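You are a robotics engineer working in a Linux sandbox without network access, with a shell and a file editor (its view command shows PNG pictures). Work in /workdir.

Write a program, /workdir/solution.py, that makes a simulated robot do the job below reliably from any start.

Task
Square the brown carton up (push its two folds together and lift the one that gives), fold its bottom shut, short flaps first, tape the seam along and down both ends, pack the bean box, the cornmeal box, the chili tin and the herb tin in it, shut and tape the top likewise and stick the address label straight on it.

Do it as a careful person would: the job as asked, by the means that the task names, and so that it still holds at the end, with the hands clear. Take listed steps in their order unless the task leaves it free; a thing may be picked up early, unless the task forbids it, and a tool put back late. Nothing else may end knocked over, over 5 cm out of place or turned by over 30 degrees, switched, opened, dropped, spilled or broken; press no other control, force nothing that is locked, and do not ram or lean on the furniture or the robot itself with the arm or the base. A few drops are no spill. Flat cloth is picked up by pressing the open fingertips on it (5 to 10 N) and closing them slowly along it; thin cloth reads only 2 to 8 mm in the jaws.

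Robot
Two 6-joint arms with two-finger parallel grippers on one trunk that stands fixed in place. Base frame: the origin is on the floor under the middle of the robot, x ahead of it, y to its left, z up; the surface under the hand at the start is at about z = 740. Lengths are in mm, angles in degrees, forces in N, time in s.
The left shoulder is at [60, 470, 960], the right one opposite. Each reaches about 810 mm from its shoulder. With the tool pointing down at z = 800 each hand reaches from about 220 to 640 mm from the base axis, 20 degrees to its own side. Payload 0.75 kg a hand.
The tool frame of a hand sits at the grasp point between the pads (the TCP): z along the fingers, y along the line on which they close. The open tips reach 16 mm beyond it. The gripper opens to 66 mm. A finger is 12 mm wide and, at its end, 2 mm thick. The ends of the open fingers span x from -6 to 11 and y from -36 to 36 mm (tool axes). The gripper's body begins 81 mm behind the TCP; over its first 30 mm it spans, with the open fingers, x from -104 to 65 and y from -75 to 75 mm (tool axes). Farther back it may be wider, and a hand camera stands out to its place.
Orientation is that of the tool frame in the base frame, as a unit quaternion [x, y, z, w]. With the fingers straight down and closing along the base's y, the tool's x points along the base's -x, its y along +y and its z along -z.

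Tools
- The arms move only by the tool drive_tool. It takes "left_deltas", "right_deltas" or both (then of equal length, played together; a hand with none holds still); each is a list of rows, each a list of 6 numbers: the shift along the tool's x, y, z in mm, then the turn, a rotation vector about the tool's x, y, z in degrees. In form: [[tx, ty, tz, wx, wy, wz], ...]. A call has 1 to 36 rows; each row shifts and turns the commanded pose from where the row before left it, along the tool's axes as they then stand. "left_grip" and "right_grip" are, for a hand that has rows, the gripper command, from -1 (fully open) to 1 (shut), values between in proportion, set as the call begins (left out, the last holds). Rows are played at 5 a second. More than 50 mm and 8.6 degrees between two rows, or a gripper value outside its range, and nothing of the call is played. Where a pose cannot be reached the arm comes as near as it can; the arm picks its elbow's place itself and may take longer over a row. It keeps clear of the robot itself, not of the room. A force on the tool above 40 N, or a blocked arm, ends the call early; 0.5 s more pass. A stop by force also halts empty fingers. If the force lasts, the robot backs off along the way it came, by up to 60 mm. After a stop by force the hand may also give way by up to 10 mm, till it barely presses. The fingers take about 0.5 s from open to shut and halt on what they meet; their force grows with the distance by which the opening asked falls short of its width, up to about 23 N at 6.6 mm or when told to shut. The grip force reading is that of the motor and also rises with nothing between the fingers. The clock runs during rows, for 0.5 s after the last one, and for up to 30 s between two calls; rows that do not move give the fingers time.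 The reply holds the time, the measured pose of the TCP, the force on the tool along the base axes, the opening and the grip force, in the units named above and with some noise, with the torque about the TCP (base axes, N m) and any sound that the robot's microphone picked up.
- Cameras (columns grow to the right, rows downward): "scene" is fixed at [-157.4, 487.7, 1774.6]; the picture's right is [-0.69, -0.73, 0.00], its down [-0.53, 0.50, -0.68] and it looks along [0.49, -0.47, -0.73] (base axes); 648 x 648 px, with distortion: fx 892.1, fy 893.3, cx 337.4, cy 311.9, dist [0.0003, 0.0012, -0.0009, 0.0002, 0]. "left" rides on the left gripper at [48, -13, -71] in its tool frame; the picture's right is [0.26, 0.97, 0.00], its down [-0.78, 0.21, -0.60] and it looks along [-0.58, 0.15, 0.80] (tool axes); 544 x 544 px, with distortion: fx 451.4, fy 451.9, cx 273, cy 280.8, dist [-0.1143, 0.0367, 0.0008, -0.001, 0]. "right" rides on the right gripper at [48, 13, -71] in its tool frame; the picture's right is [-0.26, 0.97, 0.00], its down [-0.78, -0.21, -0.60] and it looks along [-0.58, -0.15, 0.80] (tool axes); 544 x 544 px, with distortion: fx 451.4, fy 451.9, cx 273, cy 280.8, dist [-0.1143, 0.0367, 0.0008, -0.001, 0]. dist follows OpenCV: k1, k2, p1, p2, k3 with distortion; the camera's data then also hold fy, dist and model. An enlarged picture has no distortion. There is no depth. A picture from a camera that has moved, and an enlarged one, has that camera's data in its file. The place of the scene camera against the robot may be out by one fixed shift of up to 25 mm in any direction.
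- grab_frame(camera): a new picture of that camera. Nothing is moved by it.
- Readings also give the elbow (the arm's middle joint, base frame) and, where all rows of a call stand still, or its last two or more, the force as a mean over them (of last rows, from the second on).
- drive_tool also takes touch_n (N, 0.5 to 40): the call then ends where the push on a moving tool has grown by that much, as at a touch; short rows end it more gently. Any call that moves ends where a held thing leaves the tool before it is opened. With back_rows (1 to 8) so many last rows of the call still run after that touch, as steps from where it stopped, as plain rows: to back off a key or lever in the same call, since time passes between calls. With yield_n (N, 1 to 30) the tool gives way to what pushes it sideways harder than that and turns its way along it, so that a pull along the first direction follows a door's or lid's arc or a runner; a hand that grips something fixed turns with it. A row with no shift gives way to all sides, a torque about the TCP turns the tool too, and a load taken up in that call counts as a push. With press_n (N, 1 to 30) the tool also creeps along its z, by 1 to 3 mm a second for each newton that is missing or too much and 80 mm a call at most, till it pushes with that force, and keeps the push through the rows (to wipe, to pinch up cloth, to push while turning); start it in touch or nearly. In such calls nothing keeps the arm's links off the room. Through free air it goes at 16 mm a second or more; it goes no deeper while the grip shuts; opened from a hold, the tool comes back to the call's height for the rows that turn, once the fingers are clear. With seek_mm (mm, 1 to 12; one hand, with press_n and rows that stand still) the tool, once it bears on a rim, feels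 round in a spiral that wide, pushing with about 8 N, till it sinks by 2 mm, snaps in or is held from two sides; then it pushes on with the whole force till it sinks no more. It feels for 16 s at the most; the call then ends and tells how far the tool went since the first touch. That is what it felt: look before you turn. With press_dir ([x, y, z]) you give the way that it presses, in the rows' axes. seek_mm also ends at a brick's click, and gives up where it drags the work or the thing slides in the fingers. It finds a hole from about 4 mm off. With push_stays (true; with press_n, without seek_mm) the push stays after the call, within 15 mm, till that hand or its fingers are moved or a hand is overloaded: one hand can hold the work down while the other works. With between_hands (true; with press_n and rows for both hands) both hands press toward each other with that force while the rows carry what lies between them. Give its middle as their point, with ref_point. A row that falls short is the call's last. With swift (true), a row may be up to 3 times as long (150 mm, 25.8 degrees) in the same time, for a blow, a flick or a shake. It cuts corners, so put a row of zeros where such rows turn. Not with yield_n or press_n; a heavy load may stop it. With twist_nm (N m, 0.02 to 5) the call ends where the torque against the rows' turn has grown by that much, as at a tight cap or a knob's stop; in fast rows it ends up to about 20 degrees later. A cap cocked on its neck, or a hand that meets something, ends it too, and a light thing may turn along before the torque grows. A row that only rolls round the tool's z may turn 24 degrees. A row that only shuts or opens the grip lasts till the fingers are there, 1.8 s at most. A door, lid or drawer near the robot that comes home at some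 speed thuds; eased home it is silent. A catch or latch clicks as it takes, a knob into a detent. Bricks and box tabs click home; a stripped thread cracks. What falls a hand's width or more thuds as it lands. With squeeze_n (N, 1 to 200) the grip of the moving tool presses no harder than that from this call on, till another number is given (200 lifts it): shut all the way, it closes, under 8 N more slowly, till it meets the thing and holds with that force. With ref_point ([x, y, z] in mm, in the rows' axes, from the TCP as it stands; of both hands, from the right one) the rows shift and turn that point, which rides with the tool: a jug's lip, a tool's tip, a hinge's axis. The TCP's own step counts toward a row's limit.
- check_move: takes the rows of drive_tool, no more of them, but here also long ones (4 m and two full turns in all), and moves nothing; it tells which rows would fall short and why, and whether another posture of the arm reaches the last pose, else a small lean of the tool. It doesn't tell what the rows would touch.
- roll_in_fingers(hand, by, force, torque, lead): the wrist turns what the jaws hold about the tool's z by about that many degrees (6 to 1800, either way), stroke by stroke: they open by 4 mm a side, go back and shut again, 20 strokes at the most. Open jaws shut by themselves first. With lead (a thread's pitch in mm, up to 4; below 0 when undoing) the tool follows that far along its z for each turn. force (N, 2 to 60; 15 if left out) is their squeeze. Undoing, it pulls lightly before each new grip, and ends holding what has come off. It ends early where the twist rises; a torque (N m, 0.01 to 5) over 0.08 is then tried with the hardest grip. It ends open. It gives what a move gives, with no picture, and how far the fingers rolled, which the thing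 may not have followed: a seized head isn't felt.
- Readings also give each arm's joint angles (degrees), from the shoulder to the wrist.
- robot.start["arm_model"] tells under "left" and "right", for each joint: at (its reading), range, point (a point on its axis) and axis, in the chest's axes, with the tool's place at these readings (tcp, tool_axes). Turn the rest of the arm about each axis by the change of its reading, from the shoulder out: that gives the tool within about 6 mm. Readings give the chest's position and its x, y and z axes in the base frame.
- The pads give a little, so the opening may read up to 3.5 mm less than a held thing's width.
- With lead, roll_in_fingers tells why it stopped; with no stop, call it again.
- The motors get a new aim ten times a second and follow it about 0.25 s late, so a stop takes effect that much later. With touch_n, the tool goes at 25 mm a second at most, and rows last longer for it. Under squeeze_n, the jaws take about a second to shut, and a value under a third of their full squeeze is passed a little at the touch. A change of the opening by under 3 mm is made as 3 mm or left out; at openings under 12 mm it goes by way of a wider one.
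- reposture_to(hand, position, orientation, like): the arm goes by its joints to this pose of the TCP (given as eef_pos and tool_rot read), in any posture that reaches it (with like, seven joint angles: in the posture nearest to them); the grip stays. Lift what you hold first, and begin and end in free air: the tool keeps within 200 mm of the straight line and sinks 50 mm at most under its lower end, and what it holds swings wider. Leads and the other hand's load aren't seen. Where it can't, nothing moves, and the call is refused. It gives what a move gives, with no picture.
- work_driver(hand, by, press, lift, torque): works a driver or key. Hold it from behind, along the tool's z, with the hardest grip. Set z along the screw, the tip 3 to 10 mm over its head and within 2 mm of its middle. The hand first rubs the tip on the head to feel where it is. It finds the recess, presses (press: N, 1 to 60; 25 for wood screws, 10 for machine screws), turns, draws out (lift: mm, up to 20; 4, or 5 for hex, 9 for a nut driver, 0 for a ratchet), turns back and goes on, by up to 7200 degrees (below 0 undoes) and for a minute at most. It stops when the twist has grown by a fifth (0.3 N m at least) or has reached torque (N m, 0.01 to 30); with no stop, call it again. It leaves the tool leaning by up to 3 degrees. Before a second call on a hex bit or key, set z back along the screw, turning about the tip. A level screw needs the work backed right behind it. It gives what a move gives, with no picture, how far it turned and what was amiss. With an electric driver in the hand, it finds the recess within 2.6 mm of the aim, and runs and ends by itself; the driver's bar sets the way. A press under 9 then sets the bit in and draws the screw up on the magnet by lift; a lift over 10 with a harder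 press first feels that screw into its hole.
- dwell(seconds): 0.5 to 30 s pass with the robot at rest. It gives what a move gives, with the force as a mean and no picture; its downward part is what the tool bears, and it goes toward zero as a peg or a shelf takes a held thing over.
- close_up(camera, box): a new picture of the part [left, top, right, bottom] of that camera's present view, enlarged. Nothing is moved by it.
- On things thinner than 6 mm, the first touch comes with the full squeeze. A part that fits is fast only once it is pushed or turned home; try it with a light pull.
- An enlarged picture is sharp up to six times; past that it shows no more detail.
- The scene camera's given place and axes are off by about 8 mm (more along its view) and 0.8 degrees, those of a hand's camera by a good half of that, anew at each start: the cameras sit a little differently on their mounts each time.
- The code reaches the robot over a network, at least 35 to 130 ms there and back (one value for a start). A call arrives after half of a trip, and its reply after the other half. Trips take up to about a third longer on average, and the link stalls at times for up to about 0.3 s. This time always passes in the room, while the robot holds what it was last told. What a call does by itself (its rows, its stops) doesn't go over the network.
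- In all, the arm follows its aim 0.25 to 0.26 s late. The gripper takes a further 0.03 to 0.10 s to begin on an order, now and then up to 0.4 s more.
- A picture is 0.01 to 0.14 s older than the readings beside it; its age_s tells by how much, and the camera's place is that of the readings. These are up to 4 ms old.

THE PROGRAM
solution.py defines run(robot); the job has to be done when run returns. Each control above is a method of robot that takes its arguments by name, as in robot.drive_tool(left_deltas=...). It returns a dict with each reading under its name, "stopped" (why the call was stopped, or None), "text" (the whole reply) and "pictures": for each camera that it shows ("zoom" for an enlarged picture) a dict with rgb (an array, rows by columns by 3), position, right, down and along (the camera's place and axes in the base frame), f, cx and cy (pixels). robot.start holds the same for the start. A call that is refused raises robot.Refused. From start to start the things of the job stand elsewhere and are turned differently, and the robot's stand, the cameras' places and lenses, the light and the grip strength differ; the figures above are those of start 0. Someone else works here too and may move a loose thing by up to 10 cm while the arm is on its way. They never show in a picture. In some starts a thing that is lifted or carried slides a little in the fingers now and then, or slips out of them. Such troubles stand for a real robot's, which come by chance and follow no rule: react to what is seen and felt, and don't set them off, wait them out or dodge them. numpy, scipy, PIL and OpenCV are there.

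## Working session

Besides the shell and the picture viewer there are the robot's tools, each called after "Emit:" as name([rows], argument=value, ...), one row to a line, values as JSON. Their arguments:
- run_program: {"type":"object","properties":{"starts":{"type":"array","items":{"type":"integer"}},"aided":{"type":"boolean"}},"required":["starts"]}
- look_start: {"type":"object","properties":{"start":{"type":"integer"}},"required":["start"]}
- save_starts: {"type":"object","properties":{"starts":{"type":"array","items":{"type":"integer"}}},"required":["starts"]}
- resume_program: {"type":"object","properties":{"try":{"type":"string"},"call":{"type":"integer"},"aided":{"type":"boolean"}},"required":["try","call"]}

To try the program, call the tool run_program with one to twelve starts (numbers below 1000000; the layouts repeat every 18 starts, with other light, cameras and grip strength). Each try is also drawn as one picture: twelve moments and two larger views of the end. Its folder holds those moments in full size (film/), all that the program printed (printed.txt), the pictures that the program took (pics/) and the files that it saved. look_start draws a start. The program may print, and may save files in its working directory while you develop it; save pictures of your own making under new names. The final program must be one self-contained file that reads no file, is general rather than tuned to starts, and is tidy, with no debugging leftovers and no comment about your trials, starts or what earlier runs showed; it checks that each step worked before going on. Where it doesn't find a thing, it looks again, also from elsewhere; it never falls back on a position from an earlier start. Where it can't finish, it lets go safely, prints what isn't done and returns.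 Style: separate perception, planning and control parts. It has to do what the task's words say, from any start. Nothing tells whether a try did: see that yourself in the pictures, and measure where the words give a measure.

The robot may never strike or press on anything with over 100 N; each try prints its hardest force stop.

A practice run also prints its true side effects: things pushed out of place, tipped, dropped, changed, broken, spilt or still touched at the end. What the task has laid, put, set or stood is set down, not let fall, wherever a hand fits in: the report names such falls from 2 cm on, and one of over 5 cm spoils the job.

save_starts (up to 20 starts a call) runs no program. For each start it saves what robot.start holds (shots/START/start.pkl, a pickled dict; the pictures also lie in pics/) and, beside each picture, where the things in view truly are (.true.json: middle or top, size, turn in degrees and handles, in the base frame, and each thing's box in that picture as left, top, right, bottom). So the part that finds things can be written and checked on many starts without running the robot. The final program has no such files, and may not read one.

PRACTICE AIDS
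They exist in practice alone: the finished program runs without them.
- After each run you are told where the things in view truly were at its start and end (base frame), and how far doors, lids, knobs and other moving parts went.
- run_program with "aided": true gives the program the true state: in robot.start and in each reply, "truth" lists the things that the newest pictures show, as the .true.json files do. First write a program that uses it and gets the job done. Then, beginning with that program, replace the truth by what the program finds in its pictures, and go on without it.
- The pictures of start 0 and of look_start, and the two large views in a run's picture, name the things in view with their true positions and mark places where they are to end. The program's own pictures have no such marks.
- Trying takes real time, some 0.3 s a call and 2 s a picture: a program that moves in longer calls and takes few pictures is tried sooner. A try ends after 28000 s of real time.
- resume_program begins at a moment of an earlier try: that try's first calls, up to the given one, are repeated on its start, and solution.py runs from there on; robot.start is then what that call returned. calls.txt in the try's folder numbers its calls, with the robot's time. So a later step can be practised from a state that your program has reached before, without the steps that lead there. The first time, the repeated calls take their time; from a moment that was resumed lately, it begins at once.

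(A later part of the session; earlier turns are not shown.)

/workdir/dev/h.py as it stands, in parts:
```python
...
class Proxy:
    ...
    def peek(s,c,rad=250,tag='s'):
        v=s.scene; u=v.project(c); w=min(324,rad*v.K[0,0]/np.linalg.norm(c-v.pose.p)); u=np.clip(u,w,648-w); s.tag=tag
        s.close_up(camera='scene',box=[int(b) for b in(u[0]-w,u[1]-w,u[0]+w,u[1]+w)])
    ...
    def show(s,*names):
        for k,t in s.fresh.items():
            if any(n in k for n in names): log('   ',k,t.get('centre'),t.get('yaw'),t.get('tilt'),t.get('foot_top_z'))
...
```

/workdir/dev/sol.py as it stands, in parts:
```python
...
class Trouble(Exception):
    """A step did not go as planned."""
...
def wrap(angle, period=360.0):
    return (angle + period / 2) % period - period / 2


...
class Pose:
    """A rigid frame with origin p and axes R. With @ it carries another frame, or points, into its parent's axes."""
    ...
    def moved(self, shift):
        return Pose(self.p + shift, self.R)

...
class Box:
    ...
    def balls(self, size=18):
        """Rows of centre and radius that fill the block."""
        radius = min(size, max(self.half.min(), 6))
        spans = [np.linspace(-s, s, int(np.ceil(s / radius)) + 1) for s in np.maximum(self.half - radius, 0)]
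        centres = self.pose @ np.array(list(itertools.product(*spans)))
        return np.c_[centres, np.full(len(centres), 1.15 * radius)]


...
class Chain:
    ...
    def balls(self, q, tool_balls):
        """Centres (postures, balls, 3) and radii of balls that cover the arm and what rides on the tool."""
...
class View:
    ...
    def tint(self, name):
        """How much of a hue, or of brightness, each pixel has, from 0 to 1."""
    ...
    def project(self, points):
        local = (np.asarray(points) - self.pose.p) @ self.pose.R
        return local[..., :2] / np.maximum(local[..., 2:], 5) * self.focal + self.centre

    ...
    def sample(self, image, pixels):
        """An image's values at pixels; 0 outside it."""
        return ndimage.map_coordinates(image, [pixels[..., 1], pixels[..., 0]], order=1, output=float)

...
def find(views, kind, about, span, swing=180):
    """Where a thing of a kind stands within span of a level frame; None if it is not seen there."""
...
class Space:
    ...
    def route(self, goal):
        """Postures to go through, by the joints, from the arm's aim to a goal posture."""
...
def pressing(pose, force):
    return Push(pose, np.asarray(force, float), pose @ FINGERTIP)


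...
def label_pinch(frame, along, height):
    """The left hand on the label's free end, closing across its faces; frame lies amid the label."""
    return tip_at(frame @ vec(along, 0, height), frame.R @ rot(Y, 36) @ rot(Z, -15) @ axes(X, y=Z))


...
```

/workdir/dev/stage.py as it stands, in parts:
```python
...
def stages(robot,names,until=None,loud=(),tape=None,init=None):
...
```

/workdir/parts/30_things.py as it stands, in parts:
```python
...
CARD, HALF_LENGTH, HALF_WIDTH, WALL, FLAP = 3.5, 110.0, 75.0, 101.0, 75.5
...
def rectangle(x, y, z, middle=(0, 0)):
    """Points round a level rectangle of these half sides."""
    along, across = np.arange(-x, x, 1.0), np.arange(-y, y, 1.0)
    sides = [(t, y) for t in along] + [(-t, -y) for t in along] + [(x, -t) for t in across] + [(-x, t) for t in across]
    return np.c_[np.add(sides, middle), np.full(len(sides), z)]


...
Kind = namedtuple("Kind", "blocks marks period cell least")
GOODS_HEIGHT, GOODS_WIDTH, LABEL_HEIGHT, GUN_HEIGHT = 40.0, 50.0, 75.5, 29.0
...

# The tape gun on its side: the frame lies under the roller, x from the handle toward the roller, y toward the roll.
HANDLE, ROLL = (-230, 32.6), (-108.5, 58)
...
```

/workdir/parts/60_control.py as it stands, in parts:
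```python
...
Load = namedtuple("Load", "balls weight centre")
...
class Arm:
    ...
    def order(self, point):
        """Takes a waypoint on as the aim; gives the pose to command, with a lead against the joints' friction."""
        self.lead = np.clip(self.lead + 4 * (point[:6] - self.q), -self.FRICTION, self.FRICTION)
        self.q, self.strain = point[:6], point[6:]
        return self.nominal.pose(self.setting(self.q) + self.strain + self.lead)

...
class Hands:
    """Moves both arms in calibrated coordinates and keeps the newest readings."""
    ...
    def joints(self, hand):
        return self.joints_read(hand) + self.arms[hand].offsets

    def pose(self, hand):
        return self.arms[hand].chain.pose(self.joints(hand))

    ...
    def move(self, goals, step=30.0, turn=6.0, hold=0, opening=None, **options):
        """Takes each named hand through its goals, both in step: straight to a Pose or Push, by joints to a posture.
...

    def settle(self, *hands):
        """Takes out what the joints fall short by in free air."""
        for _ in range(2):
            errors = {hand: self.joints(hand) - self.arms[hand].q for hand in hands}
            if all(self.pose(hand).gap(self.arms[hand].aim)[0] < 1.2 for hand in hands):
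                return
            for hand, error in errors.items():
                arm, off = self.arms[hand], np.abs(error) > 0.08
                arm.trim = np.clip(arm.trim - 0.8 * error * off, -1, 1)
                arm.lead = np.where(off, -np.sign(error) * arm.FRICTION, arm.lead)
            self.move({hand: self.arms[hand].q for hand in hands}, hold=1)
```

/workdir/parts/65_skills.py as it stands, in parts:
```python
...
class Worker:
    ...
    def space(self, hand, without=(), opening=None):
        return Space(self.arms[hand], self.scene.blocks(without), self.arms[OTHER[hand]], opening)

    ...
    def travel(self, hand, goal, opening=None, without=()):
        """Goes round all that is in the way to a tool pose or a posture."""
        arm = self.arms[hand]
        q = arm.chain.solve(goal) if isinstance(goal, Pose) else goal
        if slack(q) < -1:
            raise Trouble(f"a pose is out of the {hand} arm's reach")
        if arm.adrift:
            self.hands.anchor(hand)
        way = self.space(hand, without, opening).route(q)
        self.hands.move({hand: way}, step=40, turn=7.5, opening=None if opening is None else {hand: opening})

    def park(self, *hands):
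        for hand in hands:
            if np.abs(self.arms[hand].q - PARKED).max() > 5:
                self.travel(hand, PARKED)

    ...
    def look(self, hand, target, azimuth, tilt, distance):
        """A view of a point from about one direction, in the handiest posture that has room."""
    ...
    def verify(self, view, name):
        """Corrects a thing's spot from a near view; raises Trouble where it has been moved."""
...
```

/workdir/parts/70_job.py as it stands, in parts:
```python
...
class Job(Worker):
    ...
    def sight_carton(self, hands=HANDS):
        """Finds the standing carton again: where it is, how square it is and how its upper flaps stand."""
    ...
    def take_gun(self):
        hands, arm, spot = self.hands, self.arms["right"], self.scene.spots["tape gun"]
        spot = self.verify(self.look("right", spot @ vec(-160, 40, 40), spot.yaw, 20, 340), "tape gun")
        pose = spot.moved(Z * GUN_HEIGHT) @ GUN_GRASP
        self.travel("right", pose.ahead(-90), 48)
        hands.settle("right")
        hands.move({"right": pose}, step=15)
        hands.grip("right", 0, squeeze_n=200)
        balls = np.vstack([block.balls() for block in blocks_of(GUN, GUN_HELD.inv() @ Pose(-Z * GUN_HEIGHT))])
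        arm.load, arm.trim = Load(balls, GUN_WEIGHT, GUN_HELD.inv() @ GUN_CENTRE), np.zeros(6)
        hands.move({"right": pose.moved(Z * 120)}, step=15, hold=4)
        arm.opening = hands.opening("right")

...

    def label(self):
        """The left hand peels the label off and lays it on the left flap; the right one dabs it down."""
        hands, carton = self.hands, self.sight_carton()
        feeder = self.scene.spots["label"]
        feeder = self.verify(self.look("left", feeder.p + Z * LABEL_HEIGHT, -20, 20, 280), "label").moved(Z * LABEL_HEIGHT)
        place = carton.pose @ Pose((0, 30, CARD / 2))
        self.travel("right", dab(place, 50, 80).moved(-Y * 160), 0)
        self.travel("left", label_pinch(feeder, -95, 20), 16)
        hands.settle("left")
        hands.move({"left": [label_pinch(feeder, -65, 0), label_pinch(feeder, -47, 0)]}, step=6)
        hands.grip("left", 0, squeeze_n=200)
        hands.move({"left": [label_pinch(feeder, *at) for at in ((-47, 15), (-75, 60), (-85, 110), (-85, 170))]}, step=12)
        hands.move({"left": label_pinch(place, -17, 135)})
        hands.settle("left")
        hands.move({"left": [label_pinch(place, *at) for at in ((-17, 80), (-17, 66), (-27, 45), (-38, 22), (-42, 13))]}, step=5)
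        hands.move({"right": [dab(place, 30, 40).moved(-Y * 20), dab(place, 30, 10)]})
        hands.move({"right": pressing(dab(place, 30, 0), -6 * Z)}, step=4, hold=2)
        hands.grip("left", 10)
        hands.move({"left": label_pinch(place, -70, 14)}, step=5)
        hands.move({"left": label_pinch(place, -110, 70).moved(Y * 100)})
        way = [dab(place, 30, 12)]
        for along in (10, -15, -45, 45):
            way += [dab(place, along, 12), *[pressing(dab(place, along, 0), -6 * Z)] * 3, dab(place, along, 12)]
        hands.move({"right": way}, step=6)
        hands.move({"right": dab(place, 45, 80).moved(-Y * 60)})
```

```bash
cd /workdir
python3 - <<'E'
p='parts/60_control.py'; s=open(p).read()
s=s.replace('''        self.lead = np.clip(self.lead + 4 * (point[:6] - self.q), -self.FRICTION, self.FRICTION)
''','''        limit = np.maximum(self.FRICTION, np.abs(self.lead))
        self.lead = np.clip(self.lead + 4 * (point[:6] - self.q), np.minimum(self.lead, -self.FRICTION), np.maximum(self.lead, self.FRICTION))
'''.replace("        limit = np.maximum(self.FRICTION, np.abs(self.lead))\n",""))
a=s.index('    def settle(')
s=s[:a]+'''    def settle(self, *hands):
        """Takes out what the joints fall short by in free air; half of it counts as friction and half as a lasting error."""
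        for _ in range(4):
            if all(self.pose(hand).gap(self.arms[hand].aim)[0] < 1.3 for hand in hands):
                return
            for hand in hands:
                arm = self.arms[hand]
                lack = arm.q - self.joints(hand)
                lack[np.abs(lack) < 0.08] = 0
                lead = np.sign(lack) * np.maximum(arm.lead * np.sign(lack), 0.6 * arm.FRICTION)
                arm.lead = np.clip(np.where(lack, lead, arm.lead) + 0.4 * lack, -1, 1)
                arm.trim = np.clip(arm.trim + 0.4 * lack, -0.6, 0.6)
            self.move({hand: self.arms[hand].q for hand in hands}, hold=1)
'''
open(p,'w').write(s)
p='parts/65_skills.py'; s=open(p).read()
s=s.replace('''        way = self.space(hand, without, opening).route(q)
''','''        way, arm.trim = self.space(hand, without, opening).route(q), np.zeros(6)
''')
open(p,'w').write(s)
p='parts/30_things.py'; s=open(p).read()
s=s.replace('''# The tape gun on its side''','''STUCK_LABEL = Kind([], [("bright", 1, rectangle(55, 36, 0)), ("bright", -1, rectangle(60, 41, 0))], 180, 3.0, 0.12)

# The tape gun on its side''')
open(p,'w').write(s)
p='parts/70_job.py'; s=open(p).read()
s=s.replace('arm.load, arm.trim = Load(balls, GUN_WEIGHT, GUN_HELD.inv() @ GUN_CENTRE), np.zeros(6)','arm.load = Load(balls, GUN_WEIGHT, GUN_HELD.inv() @ GUN_CENTRE)')
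a=s.index('    def label(self):')
s=s[:a]+'''    def peel_label(self, place):
        """The left hand peels the label off its feeder and holds it over a place."""
        hands = self.hands
        self.park("right")
        view = self.look("left", self.scene.spots["label"].p + Z * LABEL_HEIGHT, -20, 20, 280)
        feeder = self.verify(view, "label").moved(Z * LABEL_HEIGHT)
        self.travel("left", label_pinch(feeder, -95, 10), 20)
        hands.move({"left": [label_pinch(feeder, -72, 0), label_pinch(feeder, -46, 0)]}, step=6)
        hands.settle("left")
        hands.grip("left", 0, squeeze_n=200)
        hands.move({"left": [label_pinch(feeder, *at) for at in ((-46, 15), (-75, 60), (-85, 110), (-85, 170))]}, step=12)
        hands.move({"left": label_pinch(place, -17, 125)})
        hanging = Box(place @ Pose((-17, 0, 125), rot(Y, 47)), (35, -25, -1), (90, 25, 1))
        view = self.look("right", hanging.pose.p, 120, 35, 300)
        if np.median(view.sample(view.tint("bright"), view.project(hanging.balls()[:, :3]))) < 0.7:
            raise Trouble("the label is not in the hand")

    def label(self):
        """The left hand lays the label on the left flap, over the tape's edge; the right one dabs it down."""
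        hands, place = self.hands, self.sight_carton().pose @ Pose((0, 30, CARD / 2))
        self.peel_label(place)
        self.travel("right", dab(place, 50, 70).moved(-Y * 130), 0)
        hands.move({"left": label_pinch(place, -17, 100)}, step=10)
        hands.settle("left")
        hands.move({"left": [label_pinch(place, *at) for at in ((-17, 80), (-17, 66), (-27, 45), (-38, 22), (-42, 13))]}, step=5)
        hands.move({"right": [dab(place, 30, 40).moved(-Y * 20), dab(place, 30, 14)]})
        hands.move({"right": pressing(dab(place, 30, 0), -6 * Z)}, step=4, hold=2)
        hands.grip("left", 10)
        hands.move({"left": label_pinch(place, -70, 16)}, step=5)
        hands.move({"left": label_pinch(place, -110, 70).moved(Y * 100)})
        way = [dab(place, 30, 18)]
        for along in (10, -15, -45, 45):
            way += [dab(place, along, 18), *[pressing(dab(place, along, 0), -6 * Z)] * 3, dab(place, along, 18)]
        hands.move({"right": way}, step=8)
        spot = find([self.look("right", place.p, 90, 15, 330)], STUCK_LABEL, place, 40, 30)
        if spot is None or abs(wrap(spot.yaw - place.yaw, 180)) > 8:
            raise Trouble("the label does not lie straight on the carton")
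'''
open(p,'w').write(s)
E
./build; cat > dev/exp.py <<'E'
from tp import *
NAMES=['near','put_gun_back','flip','spread','pack_all','fold_shorts','unspread','fold_longs','tape','label']
def logfind():
    sl=sol.slide
    def slide(v,m,a,span,*r):
        o=sl(v,m,a,span,*r)
        if span<10: log('   find',o[0].p,round(o[0].yaw,1),round(o[1],2))
        return o
    sol.slide=slide
def run(robot):
    logfind()
    def init(P,J):
        for a in J.arms.values(): a.trim*=0
        g=Hands.grip
        def grip(s,h,w,**k):
            c=s.pose(h).p; P.peek(c+X*30,120); P.show('address'); r=g(s,h,w,**k); P.peek(c+X*30,120); return r
        Hands.grip=grip
    P,J=stages(robot,NAMES,None,loud=('label',),init=init); P.show('address')
E
```

```text
(no output)
```

Emit:
resume_program(try="094_start9", call=651, aided=true)

```text
start 9: the program ran to its end; ended at 1270 s after 37 calls; force stops 0; side effects: none; picture: runs/095_start9/film.png
truly, at the start (base frame, mm): brown carton middle [389.0, -235.0, 742.0], turned -118.0 degrees; bean box middle [282.0, -37.0, 760.0], turned -14.0 degrees; brown carton inside top [350.0, -214.0, 818.0], turned -118.0 degrees; cornmeal box middle [427.0, -15.0, 760.0], turned 56.0 degrees; chili tin middle [262.0, 57.0, 760.0], turned 108.0 degrees; herb tin middle [442.0, 104.0, 760.0], turned -178.0 degrees; address label middle [570.0, 36.0, 815.0], turned -102.0 degrees; brown carton left bottom flap middle [331.0, -164.0, 748.0], turned to 0.0 degrees (shut 90.0, open 0.0); brown carton front bottom flap middle [311.0, -193.0, 742.0], turned to 0.0 degrees (shut 90.0, open 0.0); brown carton left wall middle [406.0, -204.0, 748.0], turned to 2.0 degrees (shut 90.0, open 0.0); brown carton back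 bottom flap middle [240.0, -325.0, 751.0], turned to 0.0 degrees (shut 90.0, open 0.0); brown carton back wall middle [318.0, -367.0, 751.0], turned to 178.0 degrees (shut 90.0, open 0.0); brown carton right bottom flap middle [227.0, -358.0, 744.0], turned to -0.0 degrees (shut 90.0, open 0.0); brown carton left top flap middle [481.0, -244.0, 748.0], turned to 0.0 degrees (shut 90.0, open 0.0); brown carton front top flap middle [468.0, -277.0, 742.0], turned to 0.0 degrees (shut 90.0, open 0.0); brown carton right wall middle [302.0, -398.0, 744.0], turned to 2.0 degrees (shut 90.0, open 0.0)
truly, at the end (base frame, mm): brown carton middle [418.0, -81.0, 792.0], turned -4.0 degrees; address label middle [423.0, -123.0, 846.0], turned -93.0 degrees; brown carton left top flap middle [340.0, -152.0, 839.0], turned to 90.0 degrees (shut 90.0, open 0.0); brown carton front top flap middle [416.0, -119.0, 843.0], turned to 90.3 degrees (shut 90.0, open 0.0); brown carton left wall middle [302.0, -150.0, 792.0], turned to 89.4 degrees (shut 90.0, open 0.0); brown carton back top flap middle [412.0, -196.0, 843.0], turned to 90.3 degrees (shut 90.0, open 0.0); brown carton right top flap middle [487.0, -163.0, 839.0], turned to 90.0 degrees (shut 90.0, open 0.0); brown carton back wall middle [409.0, -234.0, 792.0], turned to 90.6 degrees (shut 90.0, open 0.0); brown carton back bottom flap middle [412.0, -196.0, 742.0], turned to 90.0 degrees (shut 90.0, open 0.0); brown carton right wall middle [525.0, -165.0, 792.0], turned to 89.4 degrees (shut 90.0, open 0.0); label feeder middle [595.0, 31.0, 777.0], turned -102.0 degrees; wooden tray middle [347.0, 340.0, 752.0], turned -90.0 degrees; leaflet middle [700.0, -344.0, 873.0], turned -95.0 degrees
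truly, parts that move: brown carton left bottom flap turns from 90 (shut) to 0 (open) degrees: 0 at the start, 0 to 89.9 on the way, 89.7 at the end; brown carton front bottom flap turns from 90 (shut) to 0 (open) degrees: 0 at the start, 0 to 90.2 on the way, 90 at the end; brown carton left wall turns from 90 (shut) to 0 (open) degrees: 2 at the start, 2 to 89.4 on the way, 89.4 at the end; brown carton back bottom flap turns from 90 (shut) to 0 (open) degrees: 0 at the start, 0 to 90.2 on the way, 90 at the end; brown carton back wall turns from 90 (shut) to 0 (open) degrees: 178 at the start, 90.6 to 178 on the way, 90.6 at the end; brown carton right bottom flap turns from 90 (shut) to 0 (open) degrees: -0 at the start, -0 to 89.9 on the way, 89.7 at the end; brown carton left top flap turns from 90 (shut) to 0 (open) degrees: 0 at the start, 0 to 91.2 on the way, 90 at the end; brown carton front top flap turns from 90 (shut) to 0 (open) degrees: 0 at the start, -25.1 to 90.4 on the way, 90.3 at the end
```

```bash
cd /workdir; N=90 W=200 ./last 5 310 'v*.jpg'
```

```text
/workdir/runs/095_start9
resumed (np.float64(1.5000000000000533), '/workdir/runs/094_start9/ck_0651_label.pkl')
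#652 l [ 299   62 1007] e [ 5.4 -1.3  2. ] F [ 2 -3  0] op 65.7 q [ 55   6  97  13  50 -11] 
#654 r [ 458 -182 1078] e [2.7 2.4 0.2] F [-4 -3 -3] op 65.7 q [  38   14   69   -7   78 -153] 
   fit [ 416.3 -158.2   -4.5   90.2   90.1   86.4   89.7   94.5] +- [ 0.5  0.3  0.3  0.6 12.   3.6 11.6  9. ] 0.82
#656 r [ 374 -523 1023] e [1.6 2.3 2.3] F [3 0 3] op 65.7 q [ -9 -19 119   0  60   0] 
#657 l [ 508   67 1000] e [-0.7 -0.4  3.7] F [-4  3  0] op 65.7 q [36 26 72 25 46 95] 
   find [572.  36. 740.] -12.4 0.46
#659 l [467  61 836] e [0.2 0.1 0.5] F [0 0 1] op 19.7 q [  50   34  103 -124   20   58] 
#660 l [513  49 827] e [-1.8 -1.6  1.9] F [-2  3  2] op 19.7 q [  47   40   93 -122   15   53] 
#661 l [516  50 826] e [ 1.  -0.   0.7] F [-2  2  2] op 19.7 q [  47   41   92 -117   15   49] 
    address label [570.0, 36.0, 815.0] -102.0 0 [814.0, 816.0]
#663 l [520  47 838] e [ 4.9 -3.5 13.2] F [-4  4  8] op 0.0 q [  47   40   91 -119   15   50] 
#665 l [478  60 991] e [ 1.7  1.1 -4.2] F [ 0  0 -2] op 0.0 q [ 49  18  94 -50  20 -19] 
#666 l [ 387 -128  981] e [-2.2 -3.7  1.8] F [-2  9 -1] op 0.0 q [ 71  47  46 -48  54 -12] 
#667 r [ 503 -243 1096] e [ 2.2  0.9 -0.5] F [-6 -2 -1] op 65.7 q [  7  18  74  56  83 110] 
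#669 r [ 474 -266  930] e [3.8 0.2 0.4] F [1 1 2] op 0.0 q [ 15  21  88  26  70 -77] 
#670 l [ 386 -126  957] e [-2.5 -1.7  2.6] F [ 0 -1  2] op 0.0 q [ 71  47  50 -51  51  -7] 
#671 l [ 387 -125  952] e [-2.3 -0.3 -1.7] F [-1  3  1] op 0.0 q [ 71  47  51 -52  51  -7] 
#672 l [ 389 -125  956] e [ 0.1 -0.7  2. ] F [-2  7  0] op 0.0 q [ 71  48  50 -52  51  -7] 
#673 l [ 390 -124  955] e [1.6 0.1 1.1] F [0 2 0] op 0.0 q [ 71  48  50 -52  51  -7] 
#674 l [ 390 -124  953] e [ 1.2  0.4 -0.8] F [0 1 1] op 0.0 q [ 71  48  50 -52  51  -7] 
#675 l [ 372 -120  870] e [8.2 2.5 3. ] F [ 1 -2  2] op 0.0 q [ 73  51  60 -62  45   9] 
#676 r [ 453 -135  874] e [2.7 0.2 0.1] F [-4 -4  1] op 0.0 q [ 31  32  82  27  60 -65] 
#677 r [ 452 -136  861] e [ 2.2 -1.2  1.2] F [-2 -3 14] op 0.0 q [ 31  33  83  27  58 -66] 
    address label [426.0, -123.0, 855.0] -93.0 0 [844.0, 867.0]
#679 l [ 366 -120  865] e [ 1.7  1.8 -1.9] F [0 2 2] op 9.9 q [ 73  52  60 -62  45   9] 
#681 l [ 340 -117  861] e [ 3.8  2.7 -9.4] F [ 2 -7 -2] op 9.9 q [ 76  50  64 -64  47  12] 
#682 l [301 -17 913] e [  4.6   0.1 -11. ] F [ 2 -4 -1] op 9.9 q [ 78  26  98 -72  45  26] 
#683 r [ 377 -128  869] e [-88.3   7.8  -9.1] F [2 2 0] op 0.0 q [ 37  23  99  29  51 -63] 
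#684 r [ 466 -136  872] e [ 0.5  0.  -6.1] F [ 0 -1 -3] op 0.0 q [ 30  34  78  26  62 -64] 
#685 r [ 416 -181 1080] e [ 1.7  2.7 -2.3] F [ 0  0 -2] op 65.7 q [ 46  18  62 -17  96 -88] 
   find [ 424.7 -121.6  844.5] -3.7 0.59
   carton [418.0, -81.0, 792.0] -4.0 90 in [414.0, -159.0, 748.0] kb=90 kt=90 kw=91 fb=90 ft=90 lb=90 lt=90 lw=89 rb=90 rt=90 rw=89
   est [ 416.3 -158.2  842.8] yaw -4.5 corner 90.2 [90.1 86.4 89.7 94.5]
== CK 688 before end t=1270.2
    address label [423.0, -123.0, 846.0] -93.0 0 [844.0, 847.0]
```

View /workdir/pics/a.jpg

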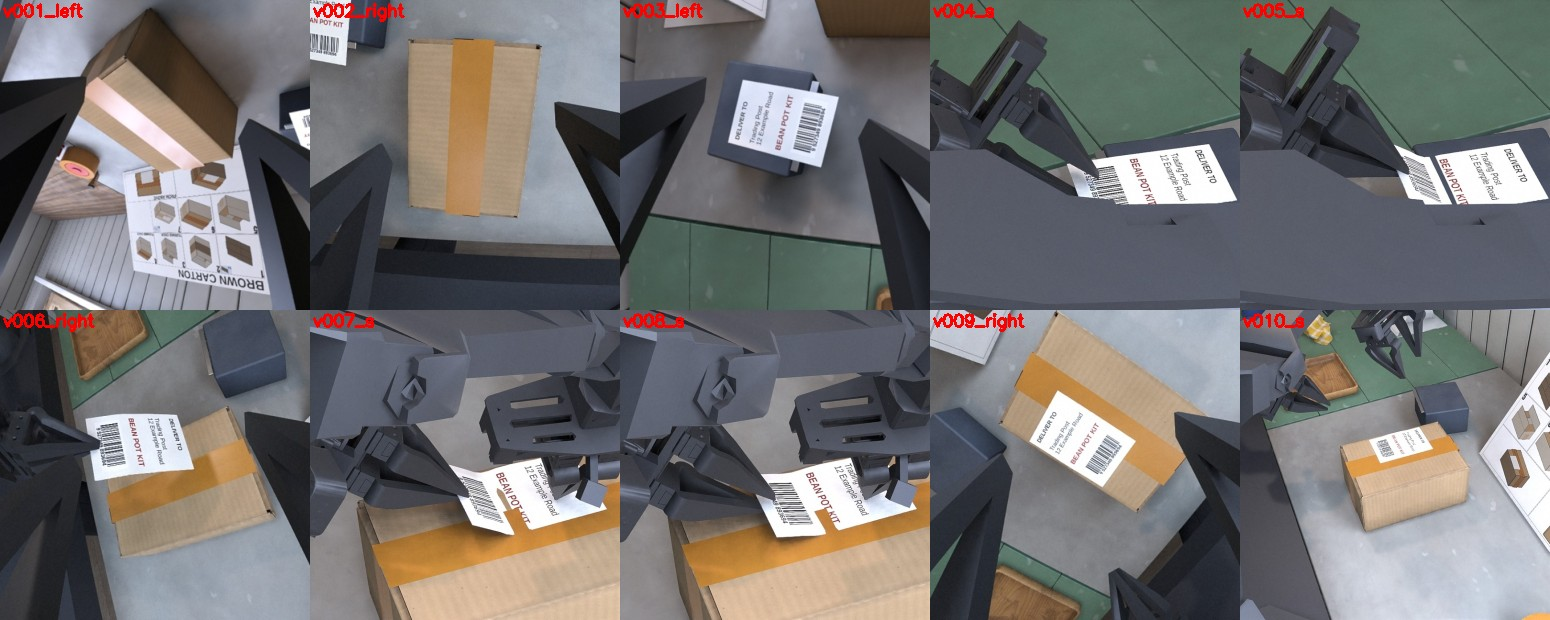

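```bash
cd /workdir; ls; wc -l parts/*.py dev/*.py; cat build py last; cat solution.py
```

```text
build
dev
last
parts
pics
py
runs
shots
solution.py
start0
    18 parts/00_head.py
   135 parts/10_geometry.py
   109 parts/20_arm.py
   148 parts/30_things.py
   183 parts/40_views.py
   163 parts/45_finding.py
    75 parts/50_routes.py
   167 parts/55_moves.py
   114 parts/57_choices.py
   200 parts/60_control.py
   182 parts/65_skills.py
   446 parts/70_job.py
    21 dev/cal0.py
    44 dev/cal1.py
    27 dev/cal2.py
    35 dev/cal3.py
     5 dev/ck.py
    23 dev/data.py
    39 dev/design.py
    39 dev/dry.py
   170 dev/dv.py
    18 dev/exp.py
    23 dev/fitk.py
   113 dev/geo.py
    60 dev/h.py
    36 dev/kin.py
    14 dev/lay.py
     9 dev/mont.py
    25 dev/ov.py
    14 dev/plot.py
    18 dev/sag.py
    16 dev/sag2.py
    71 dev/sfm.py
  1962 dev/sol.py
    47 dev/stage.py
    49 dev/steps.py
    10 dev/t_cal.py
    14 dev/t_dbg.py
    13 dev/t_find.py
    18 dev/t_map.py
    15 dev/t_pack.py
     8 dev/t_plan.py
    11 dev/t_reach.py
    19 dev/t_relay.py
    27 dev/t_sites.py
    35 dev/tp.py
    41 dev/x0.py
  5029 total
#!/bin/bash
cd /workdir; first=1; for f in parts/*.py; do [ $first = 1 ] || printf '\n\n'; first=0; cat $f; done > dev/sol.py
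#!/bin/bash
PYTHONPATH=$PYTHONPATH:/workdir/dev exec python3 "$@"
#!/bin/bash
# last [cols size [files]]: print log of newest run and montage
d=$(ls -dt /workdir/runs/* | head -1); [ -n "$R" ] && d=/workdir/runs/$R; echo $d; cd $d; cut -c1-${W:-200} log.txt | tail -${N:-60}; tail -5 printed.txt | cut -c1-300
if [ -n "$1" ]; then c=$1; s=$2; shift; shift; /workdir/py -c "import cv2,numpy;cv2.imwrite('/workdir/pics/a.jpg',numpy.zeros((8,8),numpy.uint8))"; /workdir/py /workdir/dev/mont.py $c $s ${@:-v*.jpg} 2>/dev/null; fi
import sys, shutil, traceback
sys.path.insert(0,'/workdir/dev')
def run(robot):
    shutil.copy('/workdir/dev/exp.py','exp_used.txt'); shutil.copy('/workdir/dev/sol.py','sol_used.txt')
    import exp
    try: exp.run(robot)
    except Exception: exp.log(traceback.format_exc()[-900:])
```

```bash
cd /workdir; cat parts/00_head.py parts/10_geometry.py parts/20_arm.py parts/30_things.py
```

```text
"""Squares a carton up, tapes its bottom, packs it, tapes its top and labels it.

The file has five parts: geometry, models (of the arms and of the things), perception, planning and control; the
job that uses them comes last. Lengths are in mm, angles in degrees and forces in N, all in the base frame.
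"""
import itertools
from collections import namedtuple

import cv2
import numpy as np
from scipy import ndimage, sparse
from scipy.sparse.csgraph import dijkstra
from scipy.spatial import cKDTree
from scipy.spatial.transform import Rotation


class Trouble(Exception):
    """A step did not go as planned."""
# ======================================================================================================================
# Geometry
# ======================================================================================================================

X, Y, Z = np.eye(3)


def vec(*parts):
    return np.array(parts, float)


def norm(v):
    return np.linalg.norm(v, axis=-1)


def unit(v):
    v = np.asarray(v, float)
    return v / np.maximum(norm(v), 1e-12)[..., None]


def sind(angle):
    return np.sin(np.radians(angle))


def cosd(angle):
    return np.cos(np.radians(angle))


def heading(v):
    return np.degrees(np.arctan2(v[1], v[0]))


def wrap(angle, period=360.0):
    return (angle + period / 2) % period - period / 2


def rot(axis, angle):
    """Rotation matrix about a unit axis; one for each angle where several are given."""
    x, y, z = axis
    skew = np.array([[0, -z, y], [z, 0, -x], [-y, x, 0]])
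    angle = np.asarray(angle, float)[..., None, None]
    return np.eye(3) + sind(angle) * skew + (1 - cosd(angle)) * (skew @ skew)


def rotvec(matrix):
    return Rotation.from_matrix(matrix).as_rotvec(degrees=True)


def from_rotvec(v):
    return rot(unit(v), norm(v))


def axes(z, x=None, y=None):
    """The rotation with this z whose x (or y) lies nearest to the hint."""
    z = unit(z)
    x = np.cross(y, z) if x is None else np.asarray(x, float)
    x = unit(x - z * (x @ z))
    return np.stack([x, np.cross(z, x), z], 1)


def lean(toward, angle):
    """Straight down, swung by an angle toward a level direction."""
    return unit(toward) * sind(angle) - Z * cosd(angle)


class Pose:
    """A rigid frame with origin p and axes R. With @ it carries another frame, or points, into its parent's axes."""

    def __init__(self, p=(0, 0, 0), R=None):
        self.p = np.array(p, float)
        self.R = np.eye(3) if R is None else np.array(R, float)

    def __matmul__(self, other):
        if isinstance(other, Pose):
            return Pose(self.p + self.R @ other.p, self.R @ other.R)
        return np.asarray(other, float) @ self.R.T + self.p

    x = property(lambda self: self.R[:, 0])
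    y = property(lambda self: self.R[:, 1])
    z = property(lambda self: self.R[:, 2])
    yaw = property(lambda self: heading(self.x))

    def inv(self):
        return Pose(-self.R.T @ self.p, self.R.T)

    def moved(self, shift):
        return Pose(self.p + shift, self.R)

    def ahead(self, distance):
        return self.moved(self.z * distance)

    def turned(self, axis, angle, about=None):
        about = self.p if about is None else about
        turn = rot(axis, angle)
        return Pose(about + turn @ (self.p - about), turn @ self.R)

    def blend(self, other, share):
        return Pose(self.p + share * (other.p - self.p), self.R @ from_rotvec(share * rotvec(self.R.T @ other.R)))

    def gap(self, other):
        """The distance and the angle to another frame."""
        cosine = (np.sum(self.R * other.R) - 1) / 2
        return norm(other.p - self.p), np.degrees(np.arccos(np.clip(cosine, -1, 1)))


def level(x, y, z, yaw=0.0):
    return Pose((x, y, z), rot(Z, yaw))


def nudge(six):
    """The frame for a shift and a rotation vector."""
    return Pose(six[:3], from_rotvec(six[3:6]))


class Box:
    """A block between two corners in a frame."""

    def __init__(self, frame, low, high):
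        self.pose = frame @ Pose((vec(*low) + high) / 2)
        self.half = np.abs(vec(*high) - low) / 2

    def distance(self, points):
        """How far points lie outside; negative inside."""
        beyond = np.abs((points - self.pose.p) @ self.pose.R) - self.half
        return norm(np.maximum(beyond, 0)) + np.minimum(beyond.max(-1), 0)

    def corners(self):
        return self.pose @ (np.array(list(itertools.product((-1, 1), repeat=3))) * self.half)

    def balls(self, size=18):
        """Rows of centre and radius that fill the block."""
        radius = min(size, max(self.half.min(), 6))
        spans = [np.linspace(-s, s, int(np.ceil(s / radius)) + 1) for s in np.maximum(self.half - radius, 0)]
        centres = self.pose @ np.array(list(itertools.product(*spans)))
        return np.c_[centres, np.full(len(centres), 1.15 * radius)]
# ======================================================================================================================
# Models: the arms
# ======================================================================================================================

HANDS = ("left", "right")
SIDE = {"left": 1, "right": -1}
OTHER = {"left": "right", "right": "left"}
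JOINT_RANGE = np.array([[-175, 175], [-104, 70], [2, 178], [-175, 175], [-105, 126], [-175, 175]], float)
FULL_OPENING, GRASP_OPENING = 66.0, 62.0
FINGERTIP = vec(2.5, 0, 16)
FINGER_SLOPE = 0.293


class Chain:
    """Kinematics of one arm. Joint angles are the six that move, from the shoulder to the wrist."""

    UPPER, FORE, TOOL, CRANK = 305.9, 300.0, 200.0, 11.3

    def __init__(self, hand):
        self.sense = -SIDE[hand]
        self.shoulder = vec(60, 470 * SIDE[hand], 960)

    def links(self, q):
        """Elbow, wrist, tool point, tool axes and joint axes, for one posture or an array of them."""
        q = np.moveaxis(np.asarray(q, float), -1, 0)
        base = rot(Z, self.sense * q[0])
        fore = base @ rot(Y, q[1] + q[2] - 90)
        bent = fore @ rot(X, self.sense * q[3]) @ rot(Y, q[4])
        tool = bent @ rot(X, self.sense * q[5]) @ rot(Y, 90)
        elbow = self.shoulder + (base @ rot(Y, q[1] + self.CRANK))[..., 2] * self.UPPER
        wrist = elbow + fore[..., 0] * self.FORE
        spins = [self.sense * base[..., 2], base[..., 1], base[..., 1],
                 self.sense * fore[..., 0], bent[..., 1], self.sense * bent[..., 0]]
        return elbow, wrist, wrist + tool[..., 2] * self.TOOL, tool, spins

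    def pose(self, q):
        return Pose(*self.links(q)[2:4])

    def solve(self, pose, bend=1):
        """The elbow-up posture for a tool pose with the wrist bent one way; None out of reach."""
        span = pose.p - pose.z * self.TOOL - self.shoulder
        length = norm(span)
        if not 60 < length < self.UPPER + self.FORE - 1:
            return None
        slant = np.degrees(np.arccos(span[2] / length))
        upper, fore = (np.degrees(np.arccos((a * a + length ** 2 - b * b) / (2 * a * length)))
                       for a, b in ((self.UPPER, self.FORE), (self.FORE, self.UPPER)))
        m = (rot(Z, heading(span)) @ rot(Y, slant + fore - 90)).T @ pose.R @ rot(Y, -90)
        wrist = np.degrees([self.sense * np.arctan2(bend * m[1, 0], -bend * m[2, 0]),
                            bend * np.arccos(np.clip(m[0, 0], -1, 1)),
                            self.sense * np.arctan2(bend * m[0, 1], bend * m[0, 2])])
        return vec(self.sense * heading(span), slant - upper - self.CRANK, upper + fore + self.CRANK, *wrist)

    def torques(self, q, force, point):
        """Joint torques (N m) of a force on the hand."""
        elbow, wrist, _, _, spins = self.links(q)
        pivots = np.array([self.shoulder, self.shoulder, elbow, wrist, wrist, wrist])
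        return np.sum(np.cross(point - pivots, force) * spins, 1) / 1000

    def turn_over(self, first, last, point):
        """Postures from one bend of the wrist to the other that keep a point of the tool on a straight line."""
        ends, postures = [self.pose(q) @ point for q in (first, last)], [first]
        for share in np.linspace(0, 1, 13)[1:]:
            q = postures[-1] + (last - first) / 12
            for _ in range(4):
                now = self.pose(q) @ point
                slopes = 1000 * np.array([self.torques(q, way, now)[:3] for way in (X, Y, Z)])
                q[:3] += np.degrees(np.linalg.solve(slopes, ends[0] + share * (ends[1] - ends[0]) - now))
            postures.append(q)
        return postures[1:]

    def own_weight(self, q):
        """Joint torques (N m) of the arm's own weight."""
        elbow, wrist, point, tool, _ = self.links(q)
        masses = ((7.8, self.shoulder + 0.68 * (elbow - self.shoulder), 2), (7.2, elbow + 0.7 * (wrist - elbow), 3),
                  (7.4, point + tool @ vec(-10, 0, -115), 6))
        return sum(self.torques(q, -weight * Z, at) * (np.arange(6) < joints) for weight, at, joints in masses)

    def balls(self, q, tool_balls):
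        """Centres (postures, balls, 3) and radii of balls that cover the arm and what rides on the tool."""
        elbow, wrist, point, tool, _ = self.links(np.atleast_2d(q))
        centres = [self.shoulder + share * (elbow - self.shoulder) for share in (0.55, 0.8, 1.0)]
        centres += [elbow + share * (wrist - elbow) for share in np.linspace(0.15, 1, 7)]
        riding = point[:, None] + tool_balls[:, :3] @ tool.transpose(0, 2, 1)
        return np.concatenate([np.stack(centres, 1), riding], 1), np.r_[[48] * 3, [40] * 7, tool_balls[:, 3]]


def slack(q):
    """Degrees to the nearest joint limit, or to the straight wrist where the arm loses a freedom."""
    if q is None:
        return -np.inf
    return min((q - JOINT_RANGE[:, 0]).min(), (JOINT_RANGE[:, 1] - q).min(), abs(q[4]) - 6, q[2] - 20)


def gripper_balls(hand, opening):
    """Rows of centre and radius, in tool axes, that cover the gripper."""
    finger = [(2.5 + side * x, y, z, radius) for side in (-1, 1) for x, y, z, radius in
              ((3, 2, 12, 4), (5, 3, 3, 6), (7, 5, -9, 8), (10, 8, -24, 10), (13, 11, -42, 13), (8, 10, -61, 13))]
    balls = [(x, side * (y + opening / 2), z, radius) for x, y, z, radius in finger for side in (-1, 1)]
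    balls += [(0, y, -81, 17) for y in np.linspace(-60, 60, 7)]
    balls += [(48, -13 * SIDE[hand], -80, 19), (30, -8 * SIDE[hand], -92, 18), (-82, 0, -117, 28), (-48, 0, -125, 20),
              (-5, 0, -112, 33), (-5, 0, -148, 35)]
    return np.array(balls, float)


def camera_mount(hand):
    """The nominal frame of a hand's camera in tool axes."""
    side = SIDE[hand]
    return Pose((48, -13 * side, -71), axes((-0.58, 0.15 * side, 0.80), x=(0.26 * side, 0.97, 0)))
# ======================================================================================================================
# Models: the things
# ======================================================================================================================

TABLE = 740.0
BASE = Pose()
TABLE_BLOCK, PLATFORM = Box(BASE, (150, -1200, 0), (1200, 1200, TABLE)), Box(BASE, (-500, -700, 0), (185, 700, 830))

FAR, LEFT, NEAR, RIGHT, TOP = range(5)
CARD, HALF_LENGTH, HALF_WIDTH, WALL, FLAP = 3.5, 110.0, 75.0, 101.0, 75.5
# Tape is heard to come off the gun once for each stretch of about this length; an end wall takes three of them.
TAPE_STRETCH, END_STRETCHES = 18.3, 3


class Carton:
    """The carton as panels. Its frame sits amid the rim that is worked on, z out of that end and x along the seam.

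    corner is the angle between the walls (90 when square); upper and lower are the flaps' angles at that end and at
    the other one, 0 in line with their walls and 90 shut.
    """

    def __init__(self, pose, corner=90.0, upper=(0, 0, 0, 0), lower=(0, 0, 0, 0)):
        self.pose, self.corner, self.upper, self.lower = pose, corner, vec(*upper), vec(*lower)

    @classmethod
    def lying(cls, spot, corner):
        """On a long wall, whose middle and long edge the level frame spot gives, its bottom flaps toward -x."""
        middle = vec(-WALL / 2, -HALF_WIDTH * cosd(corner), CARD + HALF_WIDTH * sind(corner))
        return cls(spot @ Pose(middle, axes(-X, x=Y)), corner)

    @classmethod
    def standing(cls, spot, corner, upper, upright):
        """On its shut bottom, or else on its top flaps, over the level frame spot."""
        height = WALL + (CARD / 2 if upright else FLAP)
        return cls(spot @ Pose(Z * height), corner, upper, [90 * upright] * 4)

    def wall(self, side):
        """The frame amid a wall's upper hinge: y along it, x outward. Also the wall's half length and its inset."""
        across = vec(cosd(self.corner), sind(self.corner), 0)
        out, middle, half, inset = ((np.cross(across, Z), X * HALF_LENGTH, HALF_WIDTH, CARD) if side in (FAR, NEAR)
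                                    else (Y, across * HALF_WIDTH, HALF_LENGTH, 0))
        sign = 1 if side in (FAR, LEFT) else -1
        return self.pose @ Pose(sign * (middle + out * CARD / 2) - Z * inset, axes(Z, x=sign * out)), half, inset

    def hinge(self, side):
        return self.wall(side)[0]

    def flap(self, side, angle=None):
        frame, half, inset = self.wall(side)
        turn = Pose(R=rot(Y, -(self.upper[side] if angle is None else angle)))
        half -= 3 if inset else 1
        return Box(frame @ turn, (-CARD / 2, -half, 0), (CARD / 2, half, FLAP))

    def body(self):
        """The walls, and the lower flaps with them."""
        panels = []
        for side in range(4):
            frame, half, inset = self.wall(side)
            depth = WALL - 2 * inset
            panels.append(Box(frame, (-CARD / 2, -half, -depth), (CARD / 2, half, 0)))
            half -= 3 if inset else 1
            panels.append(Box(frame @ Pose(-Z * depth, rot(Y, self.lower[side])), (-CARD / 2, -half, -FLAP),
                              (CARD / 2, half, 0)))
        return panels

    def blocks(self, without=()):
        return self.body() + [self.flap(side) for side in range(4) if side not in without]

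    def solids(self):
        return [block.corners() for block in self.blocks()]

    def with_flaps(self, angles):
        """The same carton with the upper flaps of a dict at other angles."""
        return Carton(self.pose, self.corner, [angles.get(side, self.upper[side]) for side in range(4)], self.lower)


def rectangle(x, y, z, middle=(0, 0)):
    """Points round a level rectangle of these half sides."""
    along, across = np.arange(-x, x, 1.0), np.arange(-y, y, 1.0)
    sides = [(t, y) for t in along] + [(-t, -y) for t in along] + [(x, -t) for t in across] + [(-x, t) for t in across]
    return np.c_[np.add(sides, middle), np.full(len(sides), z)]


def circle(radius, z, middle=(0, 0), count=90):
    angles = np.linspace(0, 360, count, endpoint=False)
    return np.c_[middle[0] + radius * cosd(angles), middle[1] + radius * sind(angles), np.full(count, z)]


# A kind of loose thing, in a level frame on the table: blocks that hold it, the marks of its top (tint, weight,
# points), the turn after which it looks the same, the cell that it is sought with and the least score of a find.
Kind = namedtuple("Kind", "blocks marks period cell least")
GOODS_HEIGHT, GOODS_WIDTH, LABEL_HEIGHT, GUN_HEIGHT = 40.0, 50.0, 75.5, 29.0


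def goods_kind(hue, length):
    """A box or, as long as it is wide, a tin: a white top in a coloured frame."""
    def ring(inset):
        if length == GOODS_WIDTH:
            return circle(GOODS_WIDTH / 2 - inset, GOODS_HEIGHT)
        return rectangle(length / 2 - inset, GOODS_WIDTH / 2 - inset, GOODS_HEIGHT)

    marks = [(hue, 1, ring(1.5)), (hue, -0.8, ring(5.5)), ("bright", 0.6, ring(5.5)), ("bright", -0.6, ring(1.5))]
    block = (-length / 2, -GOODS_WIDTH / 2, 0), (length / 2, GOODS_WIDTH / 2, GOODS_HEIGHT)
    return Kind([block], marks, 0 if length == GOODS_WIDTH else 180, 2.5, 0.55)


GOODS = {"bean box": goods_kind("blue", 105), "cornmeal box": goods_kind("yellow", 105),
         "chili tin": goods_kind("red", 50), "herb tin": goods_kind("green", 50)}

# The label on its feeder: the frame lies under the label's middle, x from its free end toward the feeder.
LABEL = Kind([((-36, -61, 0), (87, 61, LABEL_HEIGHT)), ((-57, -38, LABEL_HEIGHT - 4), (0, 38, LABEL_HEIGHT))],
             [("bright", 1, rectangle(55, 36, LABEL_HEIGHT)), ("bright", -0.7, rectangle(59, 40, LABEL_HEIGHT)),
              ("bright", -0.6, rectangle(46, 49, LABEL_HEIGHT, (26, 0))[46 + 46:])], 360, 3.0, 0.2)

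STUCK_LABEL = Kind([], [("bright", 1, rectangle(55, 36, 0)), ("bright", -1, rectangle(60, 41, 0))], 180, 3.0, 0.12)

# The tape gun on its side: the frame lies under the roller, x from the handle toward the roller, y toward the roll.
HANDLE, ROLL = (-230, 32.6), (-108.5, 58)
GUN = Kind([((-295, 21, 13), (-165, 44, 45)), ((-165, 3, 0), (-53, 113, 58)), ((-60, -12, 0), (12, 45, 58))],
           [("red", 1, rectangle(62, 8, 45, HANDLE)), ("red", -0.5, rectangle(68, 14, 45, HANDLE)),
            ("red", 1, circle(33, 56, ROLL)), ("red", -1, circle(41, 56, ROLL))], 360, 4.0, 0.6)

# The flat carton, in the frame of Carton.lying.
FLAT = Kind([((-126, -262, 0), (126, 112, 12))],
            [("brown", 1, rectangle(120, 180, 8, (0, -75))), ("brown", -1, rectangle(133, 192, 8, (0, -75)))], 180, 6.0, 0.4)


KINDS = {**GOODS, "label": LABEL, "tape gun": GUN, "flat carton": FLAT}

# Until the table has been seen, all of it counts as laden, and its far side as walled off.
UNSEEN = [Box(BASE, (150, -1200, 0), (1200, 1200, 835)), Box(Pose((570, 0, TABLE), rot(Y, 12)), (0, -900, 0), (300, 900, 340))]


def blocks_of(kind, spot):
    return [Box(spot, low, high) for low, high in kind.blocks]


class Scene:
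    """What is known of the room: fixed blocks, the spot of each loose thing on the table, and the opened carton."""

    def __init__(self):
        self.fixed, self.spots, self.carton, self.bare = UNSEEN, {}, None, None

    def blocks(self, without=()):
        """All that is in the way, but for the named things; "table" and "carton" may be named too."""
        blocks = [PLATFORM] + self.fixed + ([] if "table" in without else [TABLE_BLOCK])
        blocks += [block for name, spot in self.spots.items() if name not in without for block in blocks_of(KINDS[name], spot)]
        return blocks if self.carton is None or "carton" in without else blocks + self.carton.blocks()
```

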